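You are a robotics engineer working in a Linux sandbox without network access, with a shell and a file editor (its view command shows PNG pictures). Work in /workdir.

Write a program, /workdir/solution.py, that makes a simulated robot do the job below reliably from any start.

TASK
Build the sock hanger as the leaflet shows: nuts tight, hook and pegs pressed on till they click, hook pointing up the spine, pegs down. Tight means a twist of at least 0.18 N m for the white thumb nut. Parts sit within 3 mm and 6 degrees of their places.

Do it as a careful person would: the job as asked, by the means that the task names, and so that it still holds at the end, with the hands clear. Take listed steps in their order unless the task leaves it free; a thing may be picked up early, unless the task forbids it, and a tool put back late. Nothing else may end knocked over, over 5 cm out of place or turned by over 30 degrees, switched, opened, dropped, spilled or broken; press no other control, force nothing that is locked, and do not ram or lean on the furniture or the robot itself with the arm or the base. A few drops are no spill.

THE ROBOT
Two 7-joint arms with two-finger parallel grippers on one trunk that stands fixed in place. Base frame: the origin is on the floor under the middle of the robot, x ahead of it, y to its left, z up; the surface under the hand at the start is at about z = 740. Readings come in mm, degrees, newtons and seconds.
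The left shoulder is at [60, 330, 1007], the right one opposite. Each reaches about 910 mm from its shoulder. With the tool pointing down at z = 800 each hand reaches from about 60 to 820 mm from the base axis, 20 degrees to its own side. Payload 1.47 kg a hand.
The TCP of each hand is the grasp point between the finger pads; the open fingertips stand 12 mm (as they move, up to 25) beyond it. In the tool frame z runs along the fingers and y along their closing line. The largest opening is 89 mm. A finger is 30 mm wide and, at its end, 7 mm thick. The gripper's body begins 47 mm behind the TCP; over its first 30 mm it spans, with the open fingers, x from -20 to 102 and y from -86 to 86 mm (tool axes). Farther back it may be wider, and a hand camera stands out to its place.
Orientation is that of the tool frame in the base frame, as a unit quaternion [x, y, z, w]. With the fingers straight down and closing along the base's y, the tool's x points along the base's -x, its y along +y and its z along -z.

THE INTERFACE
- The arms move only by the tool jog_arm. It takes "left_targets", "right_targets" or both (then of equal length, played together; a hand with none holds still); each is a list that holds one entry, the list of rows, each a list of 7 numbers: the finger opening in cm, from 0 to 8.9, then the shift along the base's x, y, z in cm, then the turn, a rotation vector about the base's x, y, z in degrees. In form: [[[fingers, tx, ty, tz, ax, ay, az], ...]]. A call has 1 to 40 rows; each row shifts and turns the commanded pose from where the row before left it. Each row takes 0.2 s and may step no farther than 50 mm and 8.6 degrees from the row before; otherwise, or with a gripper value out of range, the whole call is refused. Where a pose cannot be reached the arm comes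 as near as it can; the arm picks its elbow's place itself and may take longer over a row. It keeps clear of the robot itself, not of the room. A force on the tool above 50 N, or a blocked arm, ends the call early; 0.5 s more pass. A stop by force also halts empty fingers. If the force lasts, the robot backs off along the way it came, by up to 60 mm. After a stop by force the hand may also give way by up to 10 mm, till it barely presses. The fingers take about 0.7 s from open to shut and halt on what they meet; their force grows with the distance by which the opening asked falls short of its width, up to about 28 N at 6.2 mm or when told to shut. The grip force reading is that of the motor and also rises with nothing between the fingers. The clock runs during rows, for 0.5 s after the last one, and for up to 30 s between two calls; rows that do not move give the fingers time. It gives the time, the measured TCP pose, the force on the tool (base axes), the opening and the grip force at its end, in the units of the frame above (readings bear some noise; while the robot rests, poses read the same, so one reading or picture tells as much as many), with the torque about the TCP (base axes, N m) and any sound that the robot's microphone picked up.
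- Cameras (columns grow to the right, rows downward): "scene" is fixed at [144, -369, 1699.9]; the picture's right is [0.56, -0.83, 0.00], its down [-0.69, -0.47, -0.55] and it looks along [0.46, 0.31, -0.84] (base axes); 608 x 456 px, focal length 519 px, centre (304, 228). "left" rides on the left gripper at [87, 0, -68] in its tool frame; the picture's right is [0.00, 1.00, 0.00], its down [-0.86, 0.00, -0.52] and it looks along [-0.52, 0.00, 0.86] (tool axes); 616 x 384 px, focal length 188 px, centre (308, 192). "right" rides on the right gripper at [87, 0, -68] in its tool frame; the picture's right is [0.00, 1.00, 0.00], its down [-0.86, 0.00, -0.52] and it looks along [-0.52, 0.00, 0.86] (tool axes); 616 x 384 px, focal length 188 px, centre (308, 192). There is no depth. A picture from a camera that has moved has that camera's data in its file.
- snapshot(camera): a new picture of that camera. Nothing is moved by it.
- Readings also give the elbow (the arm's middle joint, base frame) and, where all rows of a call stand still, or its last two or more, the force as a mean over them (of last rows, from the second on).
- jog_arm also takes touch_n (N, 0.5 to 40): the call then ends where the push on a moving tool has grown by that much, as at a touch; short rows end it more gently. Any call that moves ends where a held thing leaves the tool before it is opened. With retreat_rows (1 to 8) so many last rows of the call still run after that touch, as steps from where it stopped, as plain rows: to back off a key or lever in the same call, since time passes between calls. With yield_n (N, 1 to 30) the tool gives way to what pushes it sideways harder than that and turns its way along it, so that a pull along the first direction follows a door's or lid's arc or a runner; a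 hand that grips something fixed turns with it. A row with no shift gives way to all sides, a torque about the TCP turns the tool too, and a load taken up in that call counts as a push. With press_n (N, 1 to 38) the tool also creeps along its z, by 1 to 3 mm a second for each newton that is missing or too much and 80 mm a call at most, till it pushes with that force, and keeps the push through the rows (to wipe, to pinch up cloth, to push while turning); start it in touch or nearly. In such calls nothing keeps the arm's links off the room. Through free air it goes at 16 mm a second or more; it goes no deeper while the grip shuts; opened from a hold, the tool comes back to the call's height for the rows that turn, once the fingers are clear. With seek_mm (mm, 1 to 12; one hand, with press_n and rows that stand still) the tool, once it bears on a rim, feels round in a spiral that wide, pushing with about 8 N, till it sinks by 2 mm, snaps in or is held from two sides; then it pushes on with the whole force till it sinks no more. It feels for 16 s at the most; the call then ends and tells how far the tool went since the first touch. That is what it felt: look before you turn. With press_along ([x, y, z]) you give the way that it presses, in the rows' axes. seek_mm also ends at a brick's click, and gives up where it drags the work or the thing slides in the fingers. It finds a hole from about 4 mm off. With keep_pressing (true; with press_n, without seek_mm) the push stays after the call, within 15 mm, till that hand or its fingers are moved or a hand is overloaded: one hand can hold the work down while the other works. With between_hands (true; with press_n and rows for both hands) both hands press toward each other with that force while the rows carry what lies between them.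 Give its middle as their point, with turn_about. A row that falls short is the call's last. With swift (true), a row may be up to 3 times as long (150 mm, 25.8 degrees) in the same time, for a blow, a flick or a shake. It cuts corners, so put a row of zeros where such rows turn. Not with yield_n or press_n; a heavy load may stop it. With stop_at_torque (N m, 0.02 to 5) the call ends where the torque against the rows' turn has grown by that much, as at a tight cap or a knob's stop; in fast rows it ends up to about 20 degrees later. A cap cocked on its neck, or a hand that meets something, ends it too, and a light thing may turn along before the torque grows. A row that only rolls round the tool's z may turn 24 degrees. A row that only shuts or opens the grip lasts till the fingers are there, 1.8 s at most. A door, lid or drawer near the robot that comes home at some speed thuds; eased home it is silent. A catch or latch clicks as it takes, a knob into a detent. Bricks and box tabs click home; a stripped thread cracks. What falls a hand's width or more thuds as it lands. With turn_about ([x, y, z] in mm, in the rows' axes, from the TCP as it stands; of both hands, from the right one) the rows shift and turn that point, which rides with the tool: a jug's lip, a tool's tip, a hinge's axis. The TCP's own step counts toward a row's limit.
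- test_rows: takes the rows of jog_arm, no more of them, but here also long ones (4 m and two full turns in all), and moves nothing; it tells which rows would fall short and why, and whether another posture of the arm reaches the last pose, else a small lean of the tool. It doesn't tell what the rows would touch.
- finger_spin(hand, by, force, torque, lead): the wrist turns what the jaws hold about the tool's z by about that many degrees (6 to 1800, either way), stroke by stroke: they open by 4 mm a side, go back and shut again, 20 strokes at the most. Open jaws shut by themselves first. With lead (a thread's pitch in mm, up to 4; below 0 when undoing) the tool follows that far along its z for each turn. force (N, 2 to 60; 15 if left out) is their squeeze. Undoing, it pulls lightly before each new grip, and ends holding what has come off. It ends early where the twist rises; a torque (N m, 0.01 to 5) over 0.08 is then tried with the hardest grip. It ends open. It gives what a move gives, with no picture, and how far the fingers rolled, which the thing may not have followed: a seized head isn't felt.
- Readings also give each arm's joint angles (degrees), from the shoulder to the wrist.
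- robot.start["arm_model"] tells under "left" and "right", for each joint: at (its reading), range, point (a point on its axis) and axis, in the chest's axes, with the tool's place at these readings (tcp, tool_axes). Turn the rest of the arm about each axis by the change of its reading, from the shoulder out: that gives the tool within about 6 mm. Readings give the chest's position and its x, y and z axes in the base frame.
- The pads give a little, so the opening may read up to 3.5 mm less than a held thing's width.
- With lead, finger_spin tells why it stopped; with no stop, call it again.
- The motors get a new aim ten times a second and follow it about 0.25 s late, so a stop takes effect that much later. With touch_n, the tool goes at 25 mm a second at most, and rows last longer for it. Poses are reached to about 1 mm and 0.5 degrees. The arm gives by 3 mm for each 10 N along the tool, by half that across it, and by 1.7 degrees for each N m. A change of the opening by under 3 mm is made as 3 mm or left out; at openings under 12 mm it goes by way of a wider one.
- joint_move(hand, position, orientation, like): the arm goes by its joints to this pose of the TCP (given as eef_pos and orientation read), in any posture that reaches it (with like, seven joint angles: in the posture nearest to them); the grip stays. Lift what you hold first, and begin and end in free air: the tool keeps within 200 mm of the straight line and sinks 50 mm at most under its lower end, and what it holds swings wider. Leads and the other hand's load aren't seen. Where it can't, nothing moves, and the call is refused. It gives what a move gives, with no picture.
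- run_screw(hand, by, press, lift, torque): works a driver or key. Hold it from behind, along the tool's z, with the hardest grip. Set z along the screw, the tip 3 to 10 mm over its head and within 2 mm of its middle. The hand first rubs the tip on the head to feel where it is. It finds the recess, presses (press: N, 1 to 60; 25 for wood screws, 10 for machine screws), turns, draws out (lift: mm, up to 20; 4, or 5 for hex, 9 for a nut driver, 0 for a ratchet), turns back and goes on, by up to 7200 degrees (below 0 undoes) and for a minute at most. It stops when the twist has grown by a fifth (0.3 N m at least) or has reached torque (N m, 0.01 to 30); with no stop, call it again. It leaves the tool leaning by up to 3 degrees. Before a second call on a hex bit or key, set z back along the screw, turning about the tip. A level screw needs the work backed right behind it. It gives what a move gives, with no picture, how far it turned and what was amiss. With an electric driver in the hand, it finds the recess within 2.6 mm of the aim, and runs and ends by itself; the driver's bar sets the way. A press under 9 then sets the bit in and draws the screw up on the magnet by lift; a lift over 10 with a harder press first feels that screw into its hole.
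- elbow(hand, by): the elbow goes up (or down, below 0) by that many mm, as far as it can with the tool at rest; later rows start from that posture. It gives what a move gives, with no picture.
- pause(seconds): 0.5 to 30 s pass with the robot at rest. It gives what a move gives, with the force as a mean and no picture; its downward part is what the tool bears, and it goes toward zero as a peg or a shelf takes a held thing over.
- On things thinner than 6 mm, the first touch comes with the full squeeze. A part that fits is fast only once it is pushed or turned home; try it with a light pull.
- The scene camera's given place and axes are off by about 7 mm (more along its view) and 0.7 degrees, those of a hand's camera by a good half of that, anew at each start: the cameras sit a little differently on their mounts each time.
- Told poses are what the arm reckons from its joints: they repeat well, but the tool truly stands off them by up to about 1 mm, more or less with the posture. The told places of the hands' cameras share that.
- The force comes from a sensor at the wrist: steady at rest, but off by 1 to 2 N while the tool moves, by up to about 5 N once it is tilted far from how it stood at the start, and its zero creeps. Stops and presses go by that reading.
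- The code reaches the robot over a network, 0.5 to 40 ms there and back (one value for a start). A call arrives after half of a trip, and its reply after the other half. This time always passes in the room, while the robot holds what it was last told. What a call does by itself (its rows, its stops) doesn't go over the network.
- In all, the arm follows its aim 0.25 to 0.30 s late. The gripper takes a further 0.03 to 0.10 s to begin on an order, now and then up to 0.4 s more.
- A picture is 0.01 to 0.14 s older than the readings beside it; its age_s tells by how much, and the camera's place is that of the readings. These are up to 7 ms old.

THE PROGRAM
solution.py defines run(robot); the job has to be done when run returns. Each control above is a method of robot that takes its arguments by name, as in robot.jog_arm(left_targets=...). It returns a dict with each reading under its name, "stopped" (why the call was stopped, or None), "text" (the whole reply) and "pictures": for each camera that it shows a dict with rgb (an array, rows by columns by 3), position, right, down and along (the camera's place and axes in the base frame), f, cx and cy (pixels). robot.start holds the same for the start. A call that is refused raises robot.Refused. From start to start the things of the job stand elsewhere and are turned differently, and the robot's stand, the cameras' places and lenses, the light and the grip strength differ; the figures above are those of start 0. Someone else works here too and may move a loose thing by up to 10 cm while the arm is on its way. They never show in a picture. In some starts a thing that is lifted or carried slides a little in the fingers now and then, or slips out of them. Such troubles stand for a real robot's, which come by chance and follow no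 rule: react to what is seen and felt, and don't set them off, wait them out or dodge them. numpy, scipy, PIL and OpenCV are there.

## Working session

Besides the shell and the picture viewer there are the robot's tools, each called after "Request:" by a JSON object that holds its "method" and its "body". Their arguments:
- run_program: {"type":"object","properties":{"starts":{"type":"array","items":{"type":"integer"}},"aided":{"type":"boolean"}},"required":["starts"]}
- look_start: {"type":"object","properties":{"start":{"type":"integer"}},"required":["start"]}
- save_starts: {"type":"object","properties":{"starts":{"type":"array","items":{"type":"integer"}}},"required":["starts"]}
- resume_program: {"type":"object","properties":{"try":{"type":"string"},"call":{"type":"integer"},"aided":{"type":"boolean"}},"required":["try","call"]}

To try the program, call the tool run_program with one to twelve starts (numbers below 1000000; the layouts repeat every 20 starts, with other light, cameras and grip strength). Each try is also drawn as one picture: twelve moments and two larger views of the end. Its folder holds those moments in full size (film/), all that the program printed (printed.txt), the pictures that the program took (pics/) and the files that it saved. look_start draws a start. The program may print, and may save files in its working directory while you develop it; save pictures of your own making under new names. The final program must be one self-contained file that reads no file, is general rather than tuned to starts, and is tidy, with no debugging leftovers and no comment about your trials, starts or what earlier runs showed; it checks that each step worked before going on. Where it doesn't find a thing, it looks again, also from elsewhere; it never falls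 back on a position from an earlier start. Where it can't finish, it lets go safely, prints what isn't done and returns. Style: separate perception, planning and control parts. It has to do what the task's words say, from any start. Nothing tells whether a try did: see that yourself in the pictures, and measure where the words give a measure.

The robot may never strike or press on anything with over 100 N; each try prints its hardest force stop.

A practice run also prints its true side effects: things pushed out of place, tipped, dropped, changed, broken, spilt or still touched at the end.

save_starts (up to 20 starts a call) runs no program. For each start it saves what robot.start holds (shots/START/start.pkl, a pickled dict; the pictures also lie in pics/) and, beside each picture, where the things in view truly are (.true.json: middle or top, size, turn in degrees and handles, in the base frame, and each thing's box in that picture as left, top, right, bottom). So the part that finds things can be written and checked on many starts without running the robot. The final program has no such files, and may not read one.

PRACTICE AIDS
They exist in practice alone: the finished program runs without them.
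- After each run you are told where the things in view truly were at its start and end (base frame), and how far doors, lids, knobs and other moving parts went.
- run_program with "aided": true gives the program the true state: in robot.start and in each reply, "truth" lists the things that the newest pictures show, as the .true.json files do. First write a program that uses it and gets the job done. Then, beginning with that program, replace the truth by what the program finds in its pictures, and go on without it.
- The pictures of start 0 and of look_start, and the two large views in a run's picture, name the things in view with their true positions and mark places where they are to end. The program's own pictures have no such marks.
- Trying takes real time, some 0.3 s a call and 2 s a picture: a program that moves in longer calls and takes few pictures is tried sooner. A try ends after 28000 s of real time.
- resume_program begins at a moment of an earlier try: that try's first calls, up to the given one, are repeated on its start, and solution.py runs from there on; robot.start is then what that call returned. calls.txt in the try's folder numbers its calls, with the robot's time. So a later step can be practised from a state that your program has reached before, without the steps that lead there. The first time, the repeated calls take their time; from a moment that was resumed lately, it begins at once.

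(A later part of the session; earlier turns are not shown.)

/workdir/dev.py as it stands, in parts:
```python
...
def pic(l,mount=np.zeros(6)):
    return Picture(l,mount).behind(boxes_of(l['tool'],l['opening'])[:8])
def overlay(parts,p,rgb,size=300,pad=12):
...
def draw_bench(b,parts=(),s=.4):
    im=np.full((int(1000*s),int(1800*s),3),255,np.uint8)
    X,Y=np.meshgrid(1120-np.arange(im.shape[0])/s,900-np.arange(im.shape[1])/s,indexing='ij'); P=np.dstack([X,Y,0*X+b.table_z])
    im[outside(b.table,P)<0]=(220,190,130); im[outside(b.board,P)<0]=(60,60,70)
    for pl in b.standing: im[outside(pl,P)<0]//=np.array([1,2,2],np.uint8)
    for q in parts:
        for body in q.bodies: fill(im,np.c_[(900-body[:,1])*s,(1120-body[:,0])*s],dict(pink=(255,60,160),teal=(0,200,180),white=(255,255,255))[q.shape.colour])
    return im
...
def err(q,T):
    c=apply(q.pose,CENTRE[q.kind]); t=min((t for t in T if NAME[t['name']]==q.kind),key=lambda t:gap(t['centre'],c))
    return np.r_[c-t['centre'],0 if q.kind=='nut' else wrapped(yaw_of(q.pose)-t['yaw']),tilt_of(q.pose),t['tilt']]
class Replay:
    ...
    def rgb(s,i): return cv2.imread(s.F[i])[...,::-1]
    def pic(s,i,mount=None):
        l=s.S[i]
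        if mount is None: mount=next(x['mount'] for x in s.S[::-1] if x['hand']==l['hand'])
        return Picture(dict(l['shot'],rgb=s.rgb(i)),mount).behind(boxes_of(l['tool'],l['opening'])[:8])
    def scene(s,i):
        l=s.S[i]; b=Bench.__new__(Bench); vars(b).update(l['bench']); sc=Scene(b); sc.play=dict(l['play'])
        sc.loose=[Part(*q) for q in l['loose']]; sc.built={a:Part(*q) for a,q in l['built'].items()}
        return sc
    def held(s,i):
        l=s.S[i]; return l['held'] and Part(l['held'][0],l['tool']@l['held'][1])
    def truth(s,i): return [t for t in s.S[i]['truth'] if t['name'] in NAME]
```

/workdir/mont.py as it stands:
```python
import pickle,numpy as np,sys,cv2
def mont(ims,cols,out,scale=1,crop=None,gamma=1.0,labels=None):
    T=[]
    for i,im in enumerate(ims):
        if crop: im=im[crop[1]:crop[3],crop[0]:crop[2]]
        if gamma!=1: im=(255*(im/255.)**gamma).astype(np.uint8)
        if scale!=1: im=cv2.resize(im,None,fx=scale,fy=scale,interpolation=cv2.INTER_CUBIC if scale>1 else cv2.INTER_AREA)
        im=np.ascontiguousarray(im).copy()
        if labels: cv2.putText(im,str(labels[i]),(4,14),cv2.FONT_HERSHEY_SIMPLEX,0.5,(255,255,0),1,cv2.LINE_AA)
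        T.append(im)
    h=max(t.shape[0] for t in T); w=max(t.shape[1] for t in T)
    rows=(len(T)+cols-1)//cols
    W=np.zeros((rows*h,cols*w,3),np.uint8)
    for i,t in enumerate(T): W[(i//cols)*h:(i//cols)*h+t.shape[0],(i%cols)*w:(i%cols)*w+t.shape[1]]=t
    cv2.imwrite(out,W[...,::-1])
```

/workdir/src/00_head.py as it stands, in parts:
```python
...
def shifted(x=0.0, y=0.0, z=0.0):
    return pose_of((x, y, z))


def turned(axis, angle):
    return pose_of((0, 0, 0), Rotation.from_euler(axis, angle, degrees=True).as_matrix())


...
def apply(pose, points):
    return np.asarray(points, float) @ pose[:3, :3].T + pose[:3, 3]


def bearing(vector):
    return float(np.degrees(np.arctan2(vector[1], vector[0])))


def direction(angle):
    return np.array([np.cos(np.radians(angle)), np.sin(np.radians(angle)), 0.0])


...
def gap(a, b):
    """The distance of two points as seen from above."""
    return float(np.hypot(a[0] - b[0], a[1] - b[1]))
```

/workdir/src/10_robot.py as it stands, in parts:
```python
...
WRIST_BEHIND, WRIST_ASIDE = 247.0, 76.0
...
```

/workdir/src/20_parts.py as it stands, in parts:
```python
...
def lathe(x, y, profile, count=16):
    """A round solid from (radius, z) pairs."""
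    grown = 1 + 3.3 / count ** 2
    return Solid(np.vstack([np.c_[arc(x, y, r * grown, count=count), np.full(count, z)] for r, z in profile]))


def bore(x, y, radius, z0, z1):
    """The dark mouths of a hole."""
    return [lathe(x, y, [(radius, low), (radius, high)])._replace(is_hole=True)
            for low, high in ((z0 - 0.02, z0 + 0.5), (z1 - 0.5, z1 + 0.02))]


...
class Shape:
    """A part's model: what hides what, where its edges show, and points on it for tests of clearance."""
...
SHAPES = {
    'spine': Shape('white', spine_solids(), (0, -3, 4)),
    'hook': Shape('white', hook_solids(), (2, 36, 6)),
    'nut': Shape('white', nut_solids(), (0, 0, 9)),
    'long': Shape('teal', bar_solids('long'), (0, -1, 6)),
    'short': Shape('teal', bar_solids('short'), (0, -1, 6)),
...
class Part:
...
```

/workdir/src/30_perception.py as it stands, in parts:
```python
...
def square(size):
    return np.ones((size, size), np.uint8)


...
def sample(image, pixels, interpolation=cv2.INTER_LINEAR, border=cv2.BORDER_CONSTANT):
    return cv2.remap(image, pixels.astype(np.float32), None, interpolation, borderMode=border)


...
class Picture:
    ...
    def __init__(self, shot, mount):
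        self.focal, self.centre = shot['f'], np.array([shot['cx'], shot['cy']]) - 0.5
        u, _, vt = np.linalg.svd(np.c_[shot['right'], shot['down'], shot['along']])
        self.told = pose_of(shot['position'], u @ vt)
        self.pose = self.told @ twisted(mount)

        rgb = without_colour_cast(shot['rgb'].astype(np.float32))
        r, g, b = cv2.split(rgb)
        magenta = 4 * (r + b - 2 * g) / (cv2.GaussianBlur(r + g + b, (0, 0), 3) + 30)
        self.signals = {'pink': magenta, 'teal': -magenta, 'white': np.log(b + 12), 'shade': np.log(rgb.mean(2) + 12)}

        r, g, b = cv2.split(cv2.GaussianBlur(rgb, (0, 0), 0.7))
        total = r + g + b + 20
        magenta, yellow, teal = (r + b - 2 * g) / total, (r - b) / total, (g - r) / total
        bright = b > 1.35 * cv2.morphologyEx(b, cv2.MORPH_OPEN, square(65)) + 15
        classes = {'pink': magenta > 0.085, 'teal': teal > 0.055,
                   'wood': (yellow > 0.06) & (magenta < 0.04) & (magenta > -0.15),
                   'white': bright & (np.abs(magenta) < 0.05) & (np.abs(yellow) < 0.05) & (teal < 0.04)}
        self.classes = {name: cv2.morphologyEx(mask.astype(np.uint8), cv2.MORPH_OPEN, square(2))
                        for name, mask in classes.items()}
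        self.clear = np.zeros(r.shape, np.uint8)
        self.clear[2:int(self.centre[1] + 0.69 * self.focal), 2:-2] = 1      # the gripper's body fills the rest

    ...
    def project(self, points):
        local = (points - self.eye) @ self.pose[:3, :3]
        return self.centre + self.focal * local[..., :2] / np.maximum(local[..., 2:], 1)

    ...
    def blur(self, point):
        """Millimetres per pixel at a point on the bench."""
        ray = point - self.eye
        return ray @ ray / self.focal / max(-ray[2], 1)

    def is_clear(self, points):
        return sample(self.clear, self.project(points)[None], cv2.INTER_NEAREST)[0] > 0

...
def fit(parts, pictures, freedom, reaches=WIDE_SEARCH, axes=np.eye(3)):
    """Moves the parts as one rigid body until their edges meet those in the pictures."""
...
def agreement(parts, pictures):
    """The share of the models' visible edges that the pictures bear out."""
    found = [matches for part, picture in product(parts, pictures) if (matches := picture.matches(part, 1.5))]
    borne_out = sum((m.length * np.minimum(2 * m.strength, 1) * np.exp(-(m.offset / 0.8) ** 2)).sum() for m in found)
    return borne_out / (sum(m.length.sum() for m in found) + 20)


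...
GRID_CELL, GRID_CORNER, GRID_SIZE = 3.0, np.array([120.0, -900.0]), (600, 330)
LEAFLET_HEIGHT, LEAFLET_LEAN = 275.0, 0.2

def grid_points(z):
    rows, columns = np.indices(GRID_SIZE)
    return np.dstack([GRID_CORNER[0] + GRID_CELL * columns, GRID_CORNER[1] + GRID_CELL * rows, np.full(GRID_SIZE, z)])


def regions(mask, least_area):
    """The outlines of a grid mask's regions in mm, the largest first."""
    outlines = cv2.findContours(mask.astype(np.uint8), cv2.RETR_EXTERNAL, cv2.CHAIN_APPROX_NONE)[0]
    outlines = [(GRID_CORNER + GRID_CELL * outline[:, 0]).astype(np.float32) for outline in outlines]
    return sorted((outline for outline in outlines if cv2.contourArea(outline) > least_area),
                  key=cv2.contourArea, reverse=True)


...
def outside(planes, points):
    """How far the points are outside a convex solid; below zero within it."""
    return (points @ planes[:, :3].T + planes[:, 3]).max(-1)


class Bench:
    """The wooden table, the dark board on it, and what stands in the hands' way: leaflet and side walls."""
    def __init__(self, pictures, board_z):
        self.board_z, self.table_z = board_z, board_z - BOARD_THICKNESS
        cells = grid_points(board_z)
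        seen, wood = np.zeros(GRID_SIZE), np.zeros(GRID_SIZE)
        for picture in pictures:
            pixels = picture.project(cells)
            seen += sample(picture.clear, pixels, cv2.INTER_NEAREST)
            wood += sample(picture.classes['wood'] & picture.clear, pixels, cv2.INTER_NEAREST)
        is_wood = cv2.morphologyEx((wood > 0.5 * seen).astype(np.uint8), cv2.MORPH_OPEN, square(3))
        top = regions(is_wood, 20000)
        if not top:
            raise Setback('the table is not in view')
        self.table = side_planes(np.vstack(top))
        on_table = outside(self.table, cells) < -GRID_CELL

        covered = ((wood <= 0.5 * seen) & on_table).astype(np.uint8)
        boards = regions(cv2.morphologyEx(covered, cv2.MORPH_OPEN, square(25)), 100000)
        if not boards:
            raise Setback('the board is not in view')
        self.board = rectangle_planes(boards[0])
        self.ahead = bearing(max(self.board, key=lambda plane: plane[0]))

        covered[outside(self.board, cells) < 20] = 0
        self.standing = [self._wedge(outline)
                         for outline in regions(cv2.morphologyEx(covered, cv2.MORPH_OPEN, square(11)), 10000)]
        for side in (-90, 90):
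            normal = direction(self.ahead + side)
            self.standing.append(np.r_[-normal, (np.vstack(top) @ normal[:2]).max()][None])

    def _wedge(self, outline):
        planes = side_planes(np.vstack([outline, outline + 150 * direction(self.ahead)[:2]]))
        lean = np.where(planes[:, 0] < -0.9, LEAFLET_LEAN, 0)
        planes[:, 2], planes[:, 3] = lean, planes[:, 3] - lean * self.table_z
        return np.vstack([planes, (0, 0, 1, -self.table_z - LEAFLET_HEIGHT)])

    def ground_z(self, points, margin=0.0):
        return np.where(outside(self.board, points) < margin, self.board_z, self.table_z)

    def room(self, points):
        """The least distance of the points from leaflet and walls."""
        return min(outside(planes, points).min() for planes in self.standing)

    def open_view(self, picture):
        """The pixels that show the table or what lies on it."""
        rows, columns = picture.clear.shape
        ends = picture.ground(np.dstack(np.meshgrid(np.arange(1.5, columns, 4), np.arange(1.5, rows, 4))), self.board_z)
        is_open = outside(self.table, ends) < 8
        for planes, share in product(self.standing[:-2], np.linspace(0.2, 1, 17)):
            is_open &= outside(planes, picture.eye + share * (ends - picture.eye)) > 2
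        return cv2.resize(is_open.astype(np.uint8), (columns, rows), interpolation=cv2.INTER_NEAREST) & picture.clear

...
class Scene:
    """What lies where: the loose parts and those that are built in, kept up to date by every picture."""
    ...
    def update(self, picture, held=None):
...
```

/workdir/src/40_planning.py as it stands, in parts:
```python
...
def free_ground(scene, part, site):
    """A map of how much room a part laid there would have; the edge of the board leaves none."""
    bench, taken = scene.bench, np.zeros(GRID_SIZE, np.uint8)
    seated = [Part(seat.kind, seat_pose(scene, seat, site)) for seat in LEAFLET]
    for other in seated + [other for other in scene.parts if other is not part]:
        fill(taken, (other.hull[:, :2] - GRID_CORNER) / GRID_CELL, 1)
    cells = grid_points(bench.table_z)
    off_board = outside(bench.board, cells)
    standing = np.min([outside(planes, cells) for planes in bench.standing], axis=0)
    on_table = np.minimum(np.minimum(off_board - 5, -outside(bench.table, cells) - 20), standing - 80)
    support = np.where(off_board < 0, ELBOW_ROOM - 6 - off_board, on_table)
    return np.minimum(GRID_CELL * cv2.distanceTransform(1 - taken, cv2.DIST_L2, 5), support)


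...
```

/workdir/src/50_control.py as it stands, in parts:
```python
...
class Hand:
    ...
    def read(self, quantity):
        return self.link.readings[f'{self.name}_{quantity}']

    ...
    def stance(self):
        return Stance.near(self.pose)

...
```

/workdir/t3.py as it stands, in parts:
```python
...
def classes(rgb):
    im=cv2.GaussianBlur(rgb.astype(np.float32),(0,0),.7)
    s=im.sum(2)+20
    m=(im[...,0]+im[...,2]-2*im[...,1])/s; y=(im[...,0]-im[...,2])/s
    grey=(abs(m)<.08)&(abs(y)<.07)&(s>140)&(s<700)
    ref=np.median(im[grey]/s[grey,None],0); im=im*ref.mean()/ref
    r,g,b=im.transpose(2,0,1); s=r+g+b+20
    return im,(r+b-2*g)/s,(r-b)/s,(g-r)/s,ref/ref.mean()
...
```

View /workdir/v/a.png

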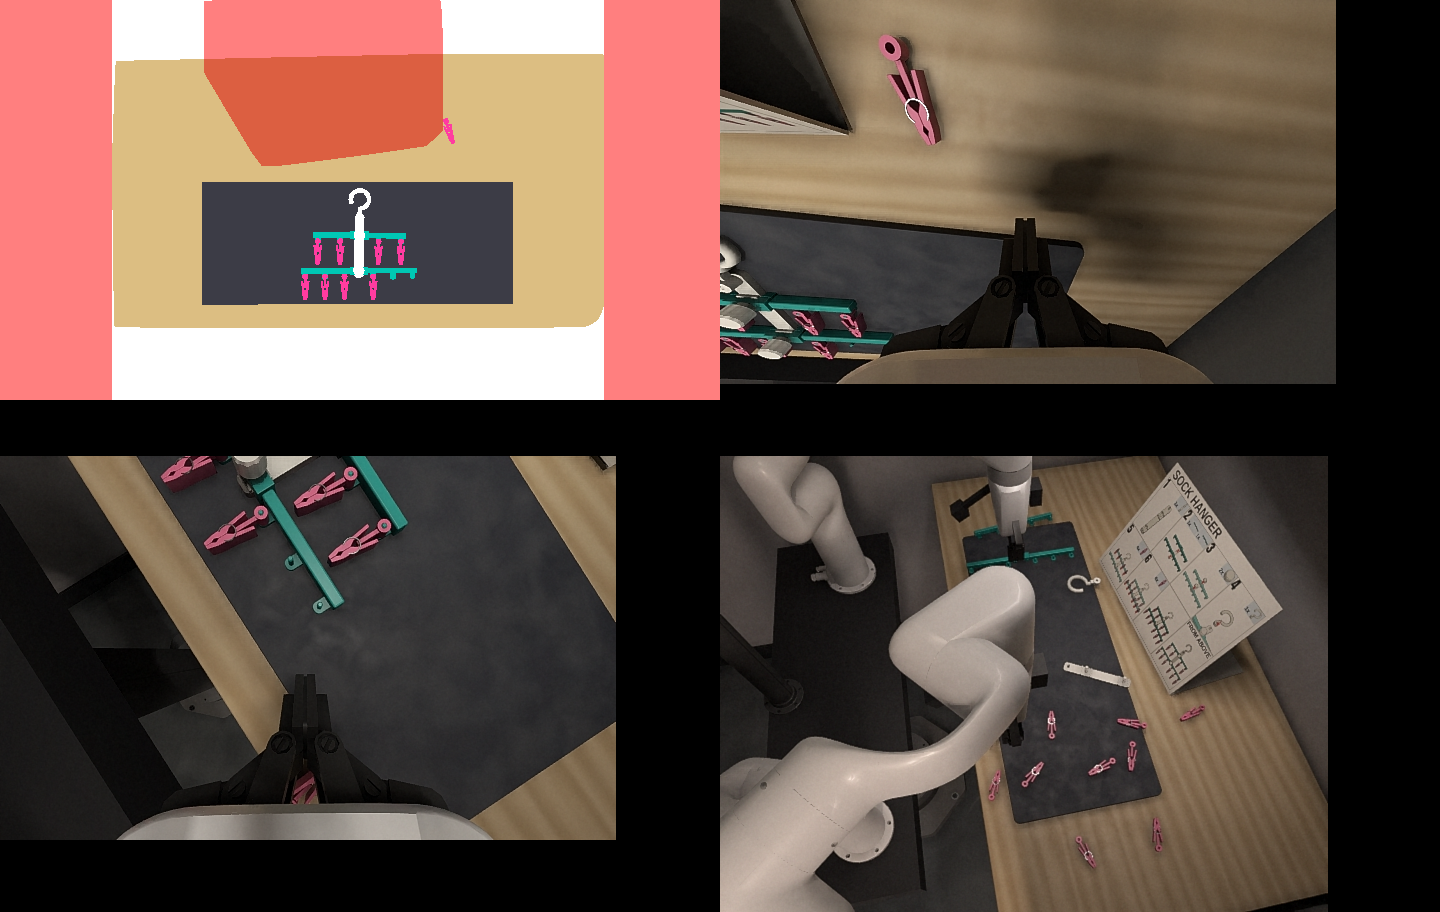

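```bash
cd /workdir; cat > t9.py <<'E'
from dev import *
ims=[]
for s in (10,13,9,1,6,17):
    R=Replay(f'016_start{s}'); b=R.scene(len(R.S)-1).bench; P=[R.pic(i) for i in range(8)]
    cells=grid_points(b.table_z); seen=np.zeros(GRID_SIZE); wood=np.zeros(GRID_SIZE)
    for p in P:
        u=p.project(cells); seen+=sample(p.clear,u,cv2.INTER_NEAREST); wood+=sample(p.classes['wood']&p.clear,u,cv2.INTER_NEAREST)
    im=np.zeros(GRID_SIZE+(3,),np.uint8); im[...,0]=np.clip(wood,0,3)*80; im[...,1]=(wood>.5*seen)*200; im[...,2]=np.clip(seen,0,8)*20
    im[np.abs(outside(b.standing[0],cells))<2]=255
    ims.append(np.ascontiguousarray(im.transpose(1,0,2)[::-1,::-1]))
mont(ims,2,'v/a.png')
E
python3 t9.py
```

```text
(no output)
```

View /workdir/v/a.png

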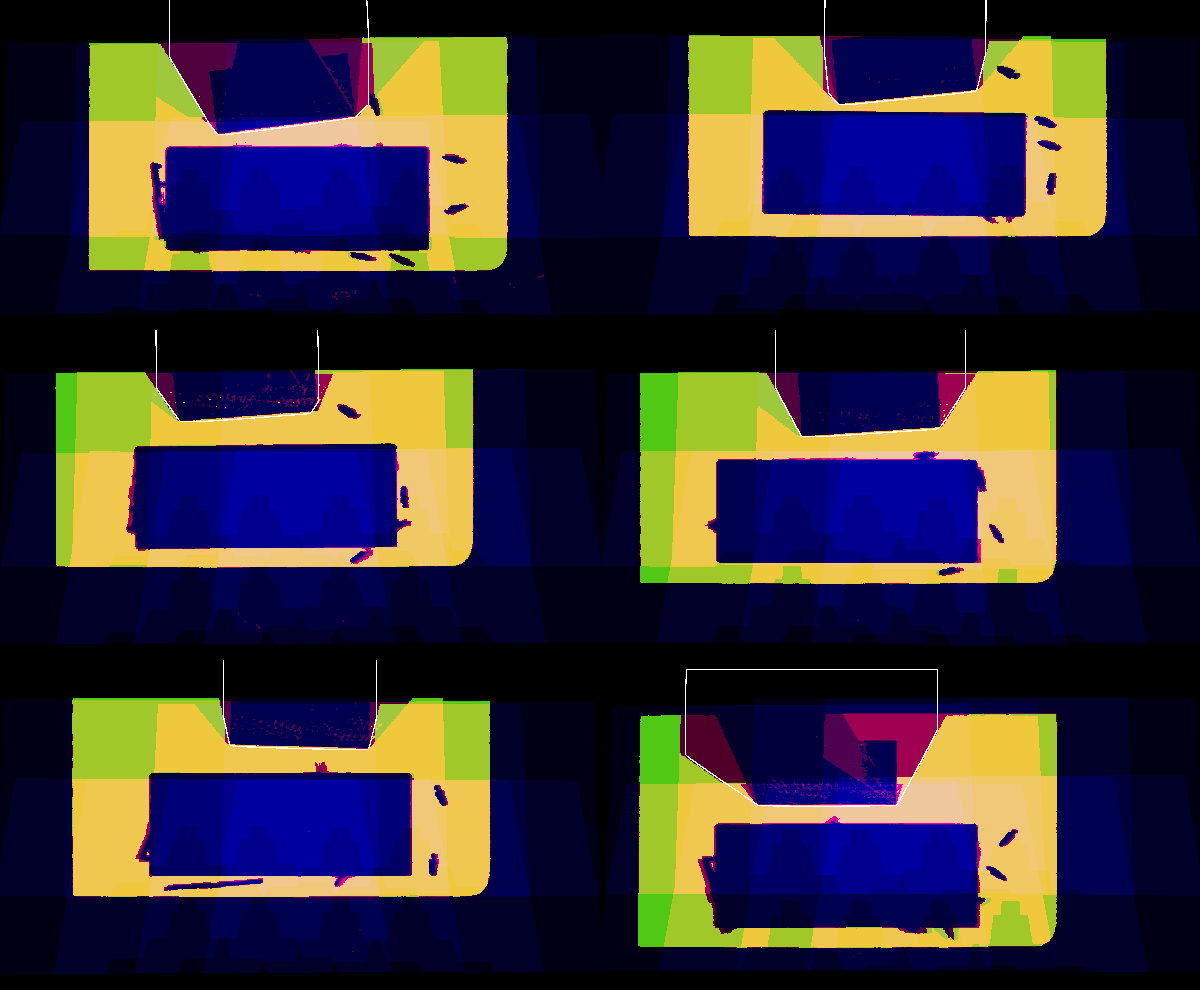

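```bash
cd /workdir; python3 - <<'E'
import re
p='src/30_perception.py'; s=open(p).read()
old=s[s.index("        covered[outside(self.board, cells) < 20] = 0"):s.index("    def ground_z(")]
new='''        covered[outside(self.board, cells) < 20] = 0
        hidden = regions(cv2.morphologyEx(covered, cv2.MORPH_OPEN, square(11)), 10000)
        self.leaflets = [self._wedge(outline) for outline in hidden]
        self.walls = [np.r_[-normal, (np.vstack(top) @ normal[:2]).max()][None]
                      for normal in (direction(self.ahead - 90), direction(self.ahead + 90))]

    def _wedge(self, outline):
        """The space that a leaflet and its stand take up, from the foot of the region that they hide."""
        def foot(angle):
            depth = outline @ direction(angle)[:2]
            return outline[depth < depth.min() + 4]

        angle = max(self.ahead + np.arange(-30, 30, 0.5), key=lambda angle: len(foot(angle)))
        planes = [np.r_[way, -(foot(angle) @ way[:2]).max()] for way in map(direction, angle + np.array([180, 90, -90]))]
        planes[0] += LEAFLET_LEAN * np.array([0, 0, 1, -self.table_z])
        return np.vstack([*planes, (0, 0, 1, -self.table_z - LEAFLET_HEIGHT)])

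'''
s=s.replace(old,new)
s=s.replace('''        return min(outside(planes, points).min() for planes in self.standing)
''','''        return min(outside(planes, points).min() for planes in self.leaflets + self.walls)

    def room_for_arm(self, stance):
        """About how far the forearm's bulge stays from the walls; the elbow swings the way the wrist leans."""
        wrist = apply(stance.pose, [(0, 0, -WRIST_BEHIND), (0, 0, -1.6 * WRIST_BEHIND)])
        return min(outside(planes, wrist).min() for planes in self.walls) - FOREARM_BULGE
''')
s=s.replace("product(self.standing[:-2], np.linspace","product(self.leaflets, np.linspace")
s=s.replace("LEAFLET_HEIGHT, LEAFLET_LEAN = 275.0, 0.2","LEAFLET_HEIGHT, LEAFLET_LEAN = 275.0, 0.3")
s=s.replace("(np.abs(yellow) < 0.05) & (teal < 0.04)","(np.abs(yellow) < 0.065) & (teal < 0.04)")
open(p,'w').write(s)
p='src/40_planning.py'; s=open(p).read()
s=s.replace("for planes in bench.standing], axis=0)","for planes in bench.leaflets + bench.walls], axis=0)")
open(p,'w').write(s)
p='dev.py'; s=open(p).read()
s=s.replace("for pl in b.standing:","for pl in b.leaflets+b.walls:")
s=s.replace("l=s.S[i]; b=Bench.__new__(Bench); vars(b).update(l['bench']); sc=Scene(b)","l=s.S[i]; b=Bench.__new__(Bench); vars(b).update(l['bench'])\n        if 'standing' in l['bench']:\n            if not hasattr(s,'b'): s.b=Bench([s.pic(k) for k in range(8)],s.S[-1]['bench']['board_z'])\n            b=s.b\n        sc=Scene(b)")
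open(p,'w').write(s)
E
cat > t9.py <<'E'
from dev import *
ims=[]
for s in (10,13,9,1,6,17,2,14,19):
    R=Replay(f'016_start{s}'); b=R.scene(len(R.S)-1).bench; W=b.leaflets[0]
    print(s,len(b.leaflets),'width',-(W[1,3]+W[2,3]),'angle',bearing(-W[0]))
    i=5 if s in(10,) else 1
    p=R.pic(i); im=R.rgb(i).copy()
    for lean,col in ((.2,(255,0,0)),(.3,(0,255,0)),(.4,(0,0,255))):
        for k in (1,2):
            F=W[0].copy(); F+= (lean-LEAFLET_LEAN)*np.array([0,0,1,-b.table_z])
            pts=[np.linalg.solve(np.array([F[:3],W[k,:3],[0,0,1]]),[-F[3],-W[k,3],z]) for z in b.table_z+np.linspace(0,275,12)]
            for u in p.project(np.array(pts)): cv2.circle(im,tuple(u.astype(int)),1,col,-1)
    ims.append(im[:200])
mont(ims,2,'v/a.png')
E
python3 t9.py
```

```text
10 1 width 405.2176699314552 angle 7.500004325710963
13 1 width 410.1558765252306 angle 5.932734847068785
9 1 width 378.7551649868111 angle 3.9547378122806434
1 1 width 402.71535395868864 angle 3.499995674289027
6 1 width 411.17328389056996 angle -1.499997495522179
17 1 width 413.9976764581259 angle 0.19196096062659035
2 1 width 412.57362765278685 angle 4.999997495522151
14 1 width 385.6825873061466 angle 5.499997495522171
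19 1 width 408.89228465702865 angle -3.8303229808807466
```

View /workdir/v/a.png

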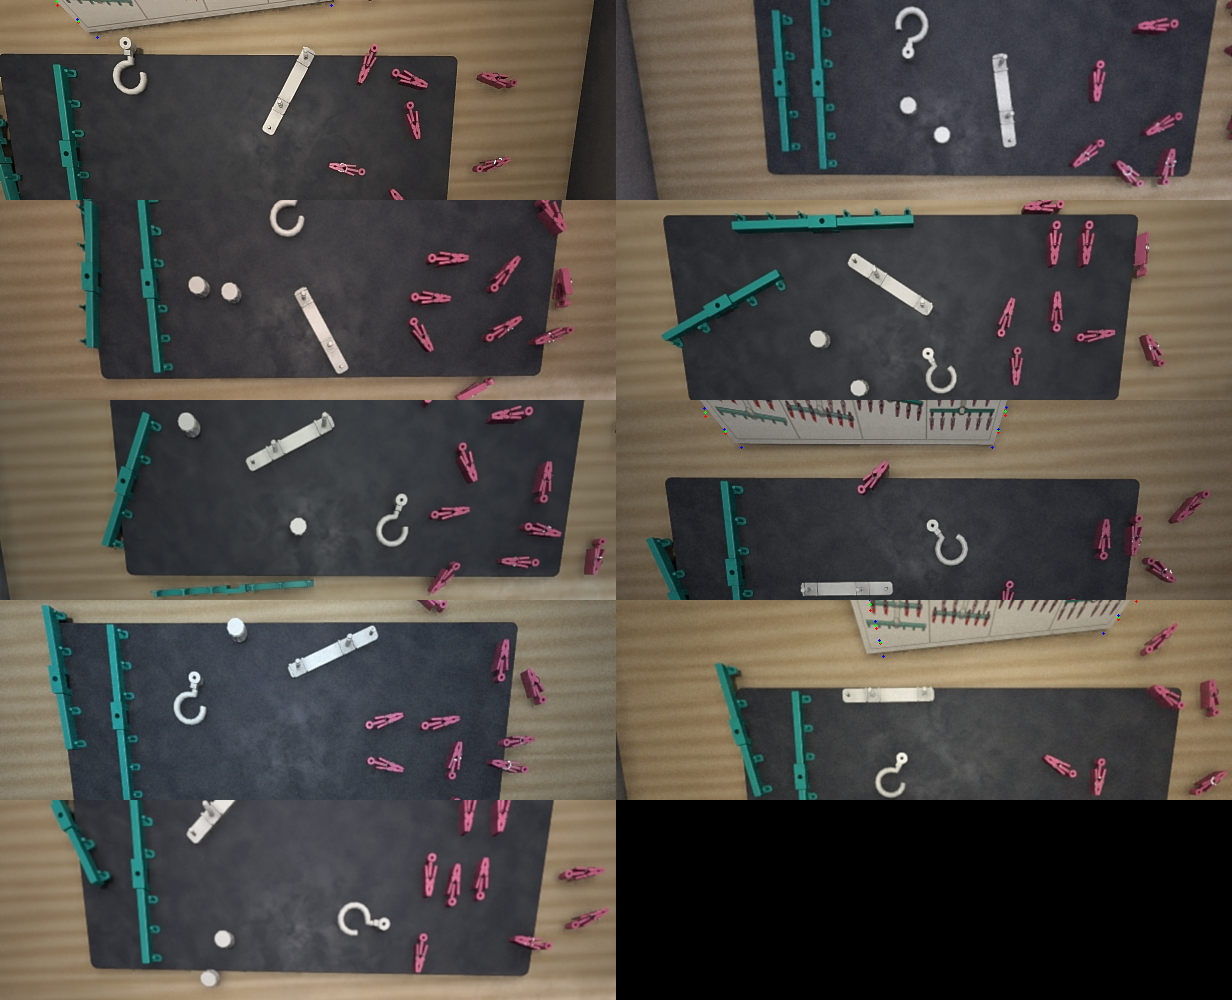

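```bash
cd /workdir; python3 - <<'E'
p='src/30_perception.py'; s=open(p).read()
s=s.replace('''        hidden = regions(cv2.morphologyEx(covered, cv2.MORPH_OPEN, square(11)), 10000)
        self.leaflets = [self._wedge(outline) for outline in hidden]
''','''        hidden = covered & cv2.dilate(cv2.erode(covered, square(11)), square(19))
        self.leaflets = [self._wedge(outline) for outline in regions(hidden, 10000)]
''')
s=s.replace('''            return outline[depth < depth.min() + 4]
''','''            return outline[np.abs(depth - np.percentile(depth, 8)) < 4]
''')
open(p,'w').write(s)
s=open('t9.py').read().replace("i=5 if s in(10,) else 1","i=6 if s in(10,13,6) else 2").replace("im[:200]","im[:190]")
open('t9.py','w').write(s)
E
python3 t9.py
```

```text
10 1 width 417.5065869509036 angle 7.500004325710963
13 1 width 413.1398083039112 angle 5.932734847068785
9 1 width 402.90492246857923 angle 3.9547378122806434
1 1 width 411.6985671859667 angle 3.499995674289027
6 1 width 414.27129481273073 angle -1.9999974955221735
17 1 width 414.01014558064895 angle -0.30803903937340404
2 1 width 412.57362765278685 angle 4.999997495522151
14 1 width 409.8596332945383 angle 5.499997495522171
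19 1 width 409.32700073780205 angle -4.330322980880742
```

View /workdir/v/a.png

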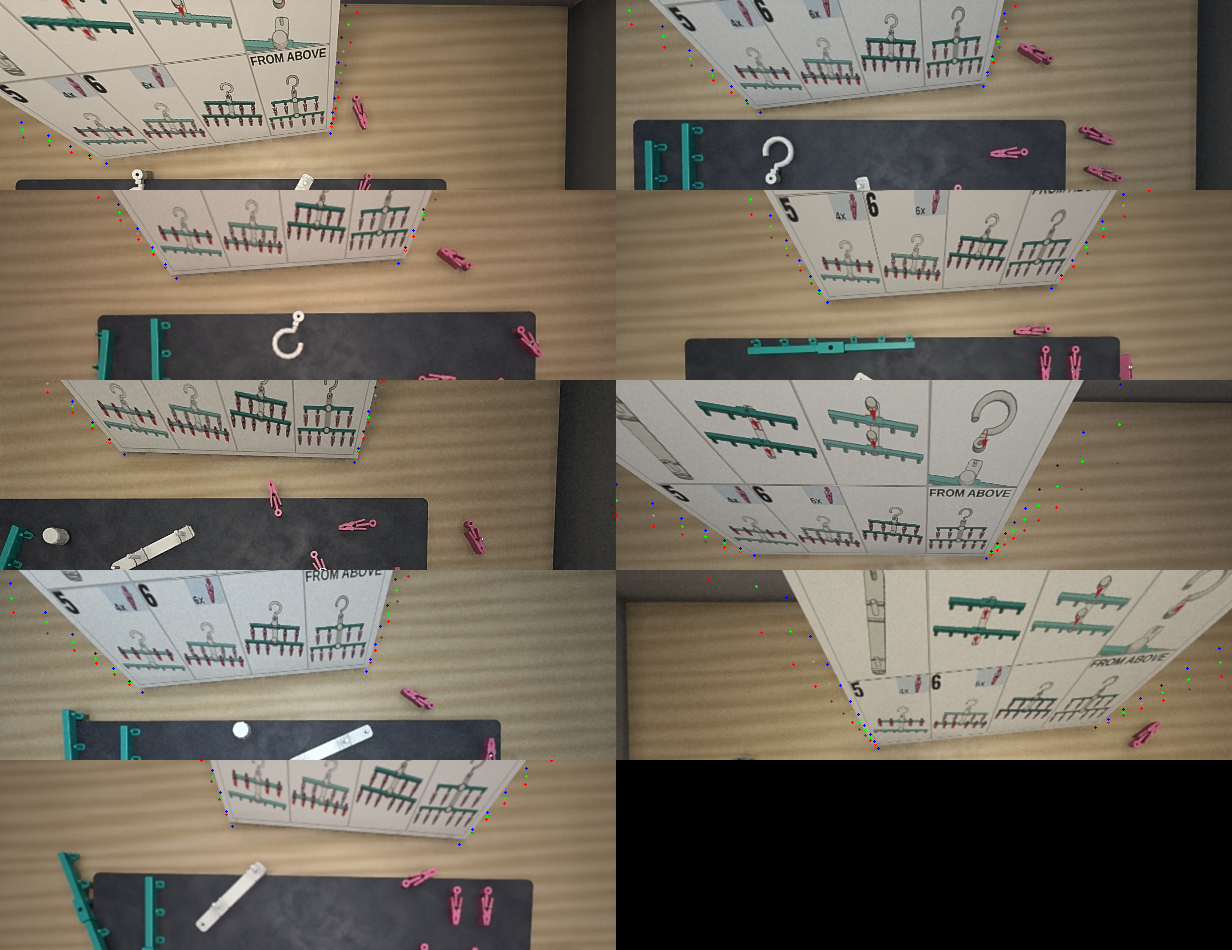

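```bash
cd /workdir; sed -i 's/LEAFLET_HEIGHT, LEAFLET_LEAN = 275.0, 0.3/LEAFLET_HEIGHT, LEAFLET_LEAN = 275.0, 0.45/; s/planes = \[np.r_\[way, -(foot(angle) @ way\[:2\]).max()\] for way in map(direction, angle + np.array(\[180, 90, -90\]))\]/ways = [direction(angle + side) for side in (180, 90, -90)]\n        planes = [np.r_[way, -(foot(angle) @ way[:2]).max() - 3] for way in ways]/' src/30_perception.py
python3 - <<'E'
from dev import *
R=Replay('016_start10')
ims=[];lab=[]
for i,l in enumerate(R.S):
    if not (230<l['t']<260 or 470<l['t']<500 or 560<l['t']<570 or 700<l['t']<735 or 835<l['t']<880): continue
    N=[t for t in R.truth(i) if 'nut' in t['name'] and t['centre'][2]<768]
    p=R.pic(i)
    for t in N:
        c=np.array(t['centre'],float)
        if p.blur(c)<1.6 and p.is_clear(c[None])[0]:
            u=p.project(c).astype(int); im=np.pad(R.rgb(i),((50,50),(50,50),(0,0)))[u[1]:u[1]+100,u[0]:u[0]+100]
            ims.append(im); lab.append(f"{i} t{t['tilt']}")
print(lab)
mont(ims[:24],6,'v/a.png',scale=2,labels=lab,gamma=.75)
E
```

```text
['36 t0', '37 t0', '38 t0', '39 t0', '40 t0', '41 t0', '42 t0', '48 t180', '49 t180', '50 t180', '53 t180', '69 t180', '70 t180', '100 t90', '101 t90', '102 t90', '105 t90', '106 t90', '107 t90', '135 t90', '136 t90', '137 t90', '138 t90', '139 t0', '140 t0', '141 t0']
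```

View /workdir/v/a.png

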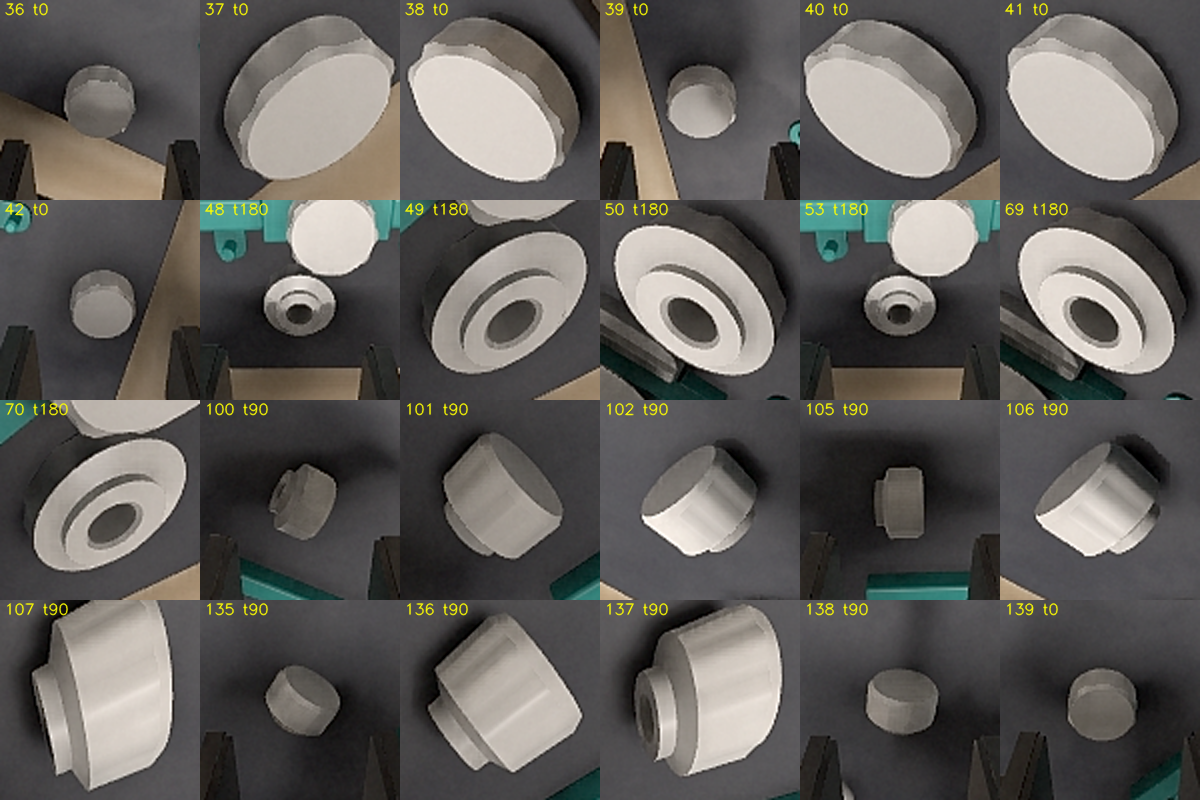

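```bash
cd /workdir; cat > t9.py <<'E'
from dev import *
R=Replay('016_start10'); Q=Replay('016_start15')
def mk(d):
    rb,hb,z1,r1,z2,r2,rt,rh=d
    return Shape('white',[lathe(0,0,[(rb,0),(rb,hb+.3)],20),lathe(0,0,[(rb,hb),(r1,z1),(r2,z2),(rt,18)],24),bore(0,0,rh,0,18)[0]],(0,0,10))
d=np.array([8.3,3,5.2,13,16,13.6,12.3,4.2]); SHAPES['nut']=mk(d)
G=[]
for Rr,ids in ((R,(37,38)),(R,(40,41)),(R,(49,50)),(R,(69,70)),(R,(101,102)),(R,(106,107)),(R,(136,137)),(Q,(43,44)),(Q,(52,53))):
    P=[Rr.pic(i) for i in ids]
    t=min((t for t in Rr.truth(ids[0]) if 'nut' in t['name'] and t['centre'][2]<768),key=lambda t:gap(t['centre'],P[0].eye))
    gs=[Part('nut',shifted(*t['centre'])@turned('z',y)@turned('y',t['tilt'])@shifted(z=-9)) for y in (range(0,360,15) if t['tilt']==90 else [0])]
    for g in gs: fit([g],P,(3,3,.5,.02,.02,.3))
    g=max(gs,key=lambda g:agreement([g],P)); G.append((g,P,Rr,ids,t))
def score(d):
    SHAPES['nut']=mk(d); s=0
    for g,P,*_ in G:
        g=copy(g); fit([g],P,(1,1,.4,.01,.01,.1),(2,1.5))
        s+=agreement([g],P)
    return s/len(G)
best=score(d); print(best)
for step in (.6,.6,.3,.3,.15):
    for k in range(8):
        for sg in (1,-1):
            e=d.copy(); e[k]+=sg*step
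            if (v:=score(e))>best: best,d=v,e; break
    print(best,d)
SHAPES['nut']=mk(d); ims=[]
for g,P,Rr,ids,t in G:
    fit([g],P,(1,1,.4,.01,.01,.1),(2,1.5)); print(ids,err(g,[t]),agreement([g],P))
    ims+=[overlay([g],p,Rr.rgb(i),size=200) for p,i in zip(P,ids)]
mont(ims,6,'v/a.png')
E
python3 t9.py
```

```text
0.4246899424821514
0.49125654201573826 [ 8.9  2.4  4.6 13.6 16.  13.6 12.3  4.8]
0.4953989487625624 [ 8.9  1.8  4.6 13.6 16.  13.6 12.3  4.8]
0.5282816160947176 [ 9.2  1.8  4.6 13.9 16.3 13.6 12.3  4.8]
0.5373824968896062 [ 9.2  1.8  4.9 13.9 16.3 13.6 12.3  4.8]
0.5493574898269304 [ 9.05  1.95  4.9  14.05 16.45 13.6  12.3   4.8 ]
(37, 38) [ 0.09  0.72 -0.5   0.    0.23  0.  ] 0.7275719710501232
(40, 41) [-0.03 -0.47  0.5   0.    0.43  0.  ] 0.5494976152418677
(49, 50) [ -0.07   0.04  -0.36   0.   179.61 180.  ] 0.2376151369602846
(69, 70) [ -0.18   0.16  -0.37   0.   179.65 180.  ] 0.271092747663974
(101, 102) [-0.14  1.06 -0.    0.   90.1  90.  ] 0.690960976293842
(106, 107) [ 0.36  1.23 -0.28  0.   89.56 90.  ] 0.71787482162858
(136, 137) [ 0.31  1.23 -0.31  0.   90.03 90.  ] 0.6897297906393497
(43, 44) [ -0.41  -0.96  -0.24   0.   179.82 180.  ] 0.4269866318082847
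(52, 53) [  0.71  -0.71   0.06   0.   179.29 180.  ] 0.6328877171560677
```

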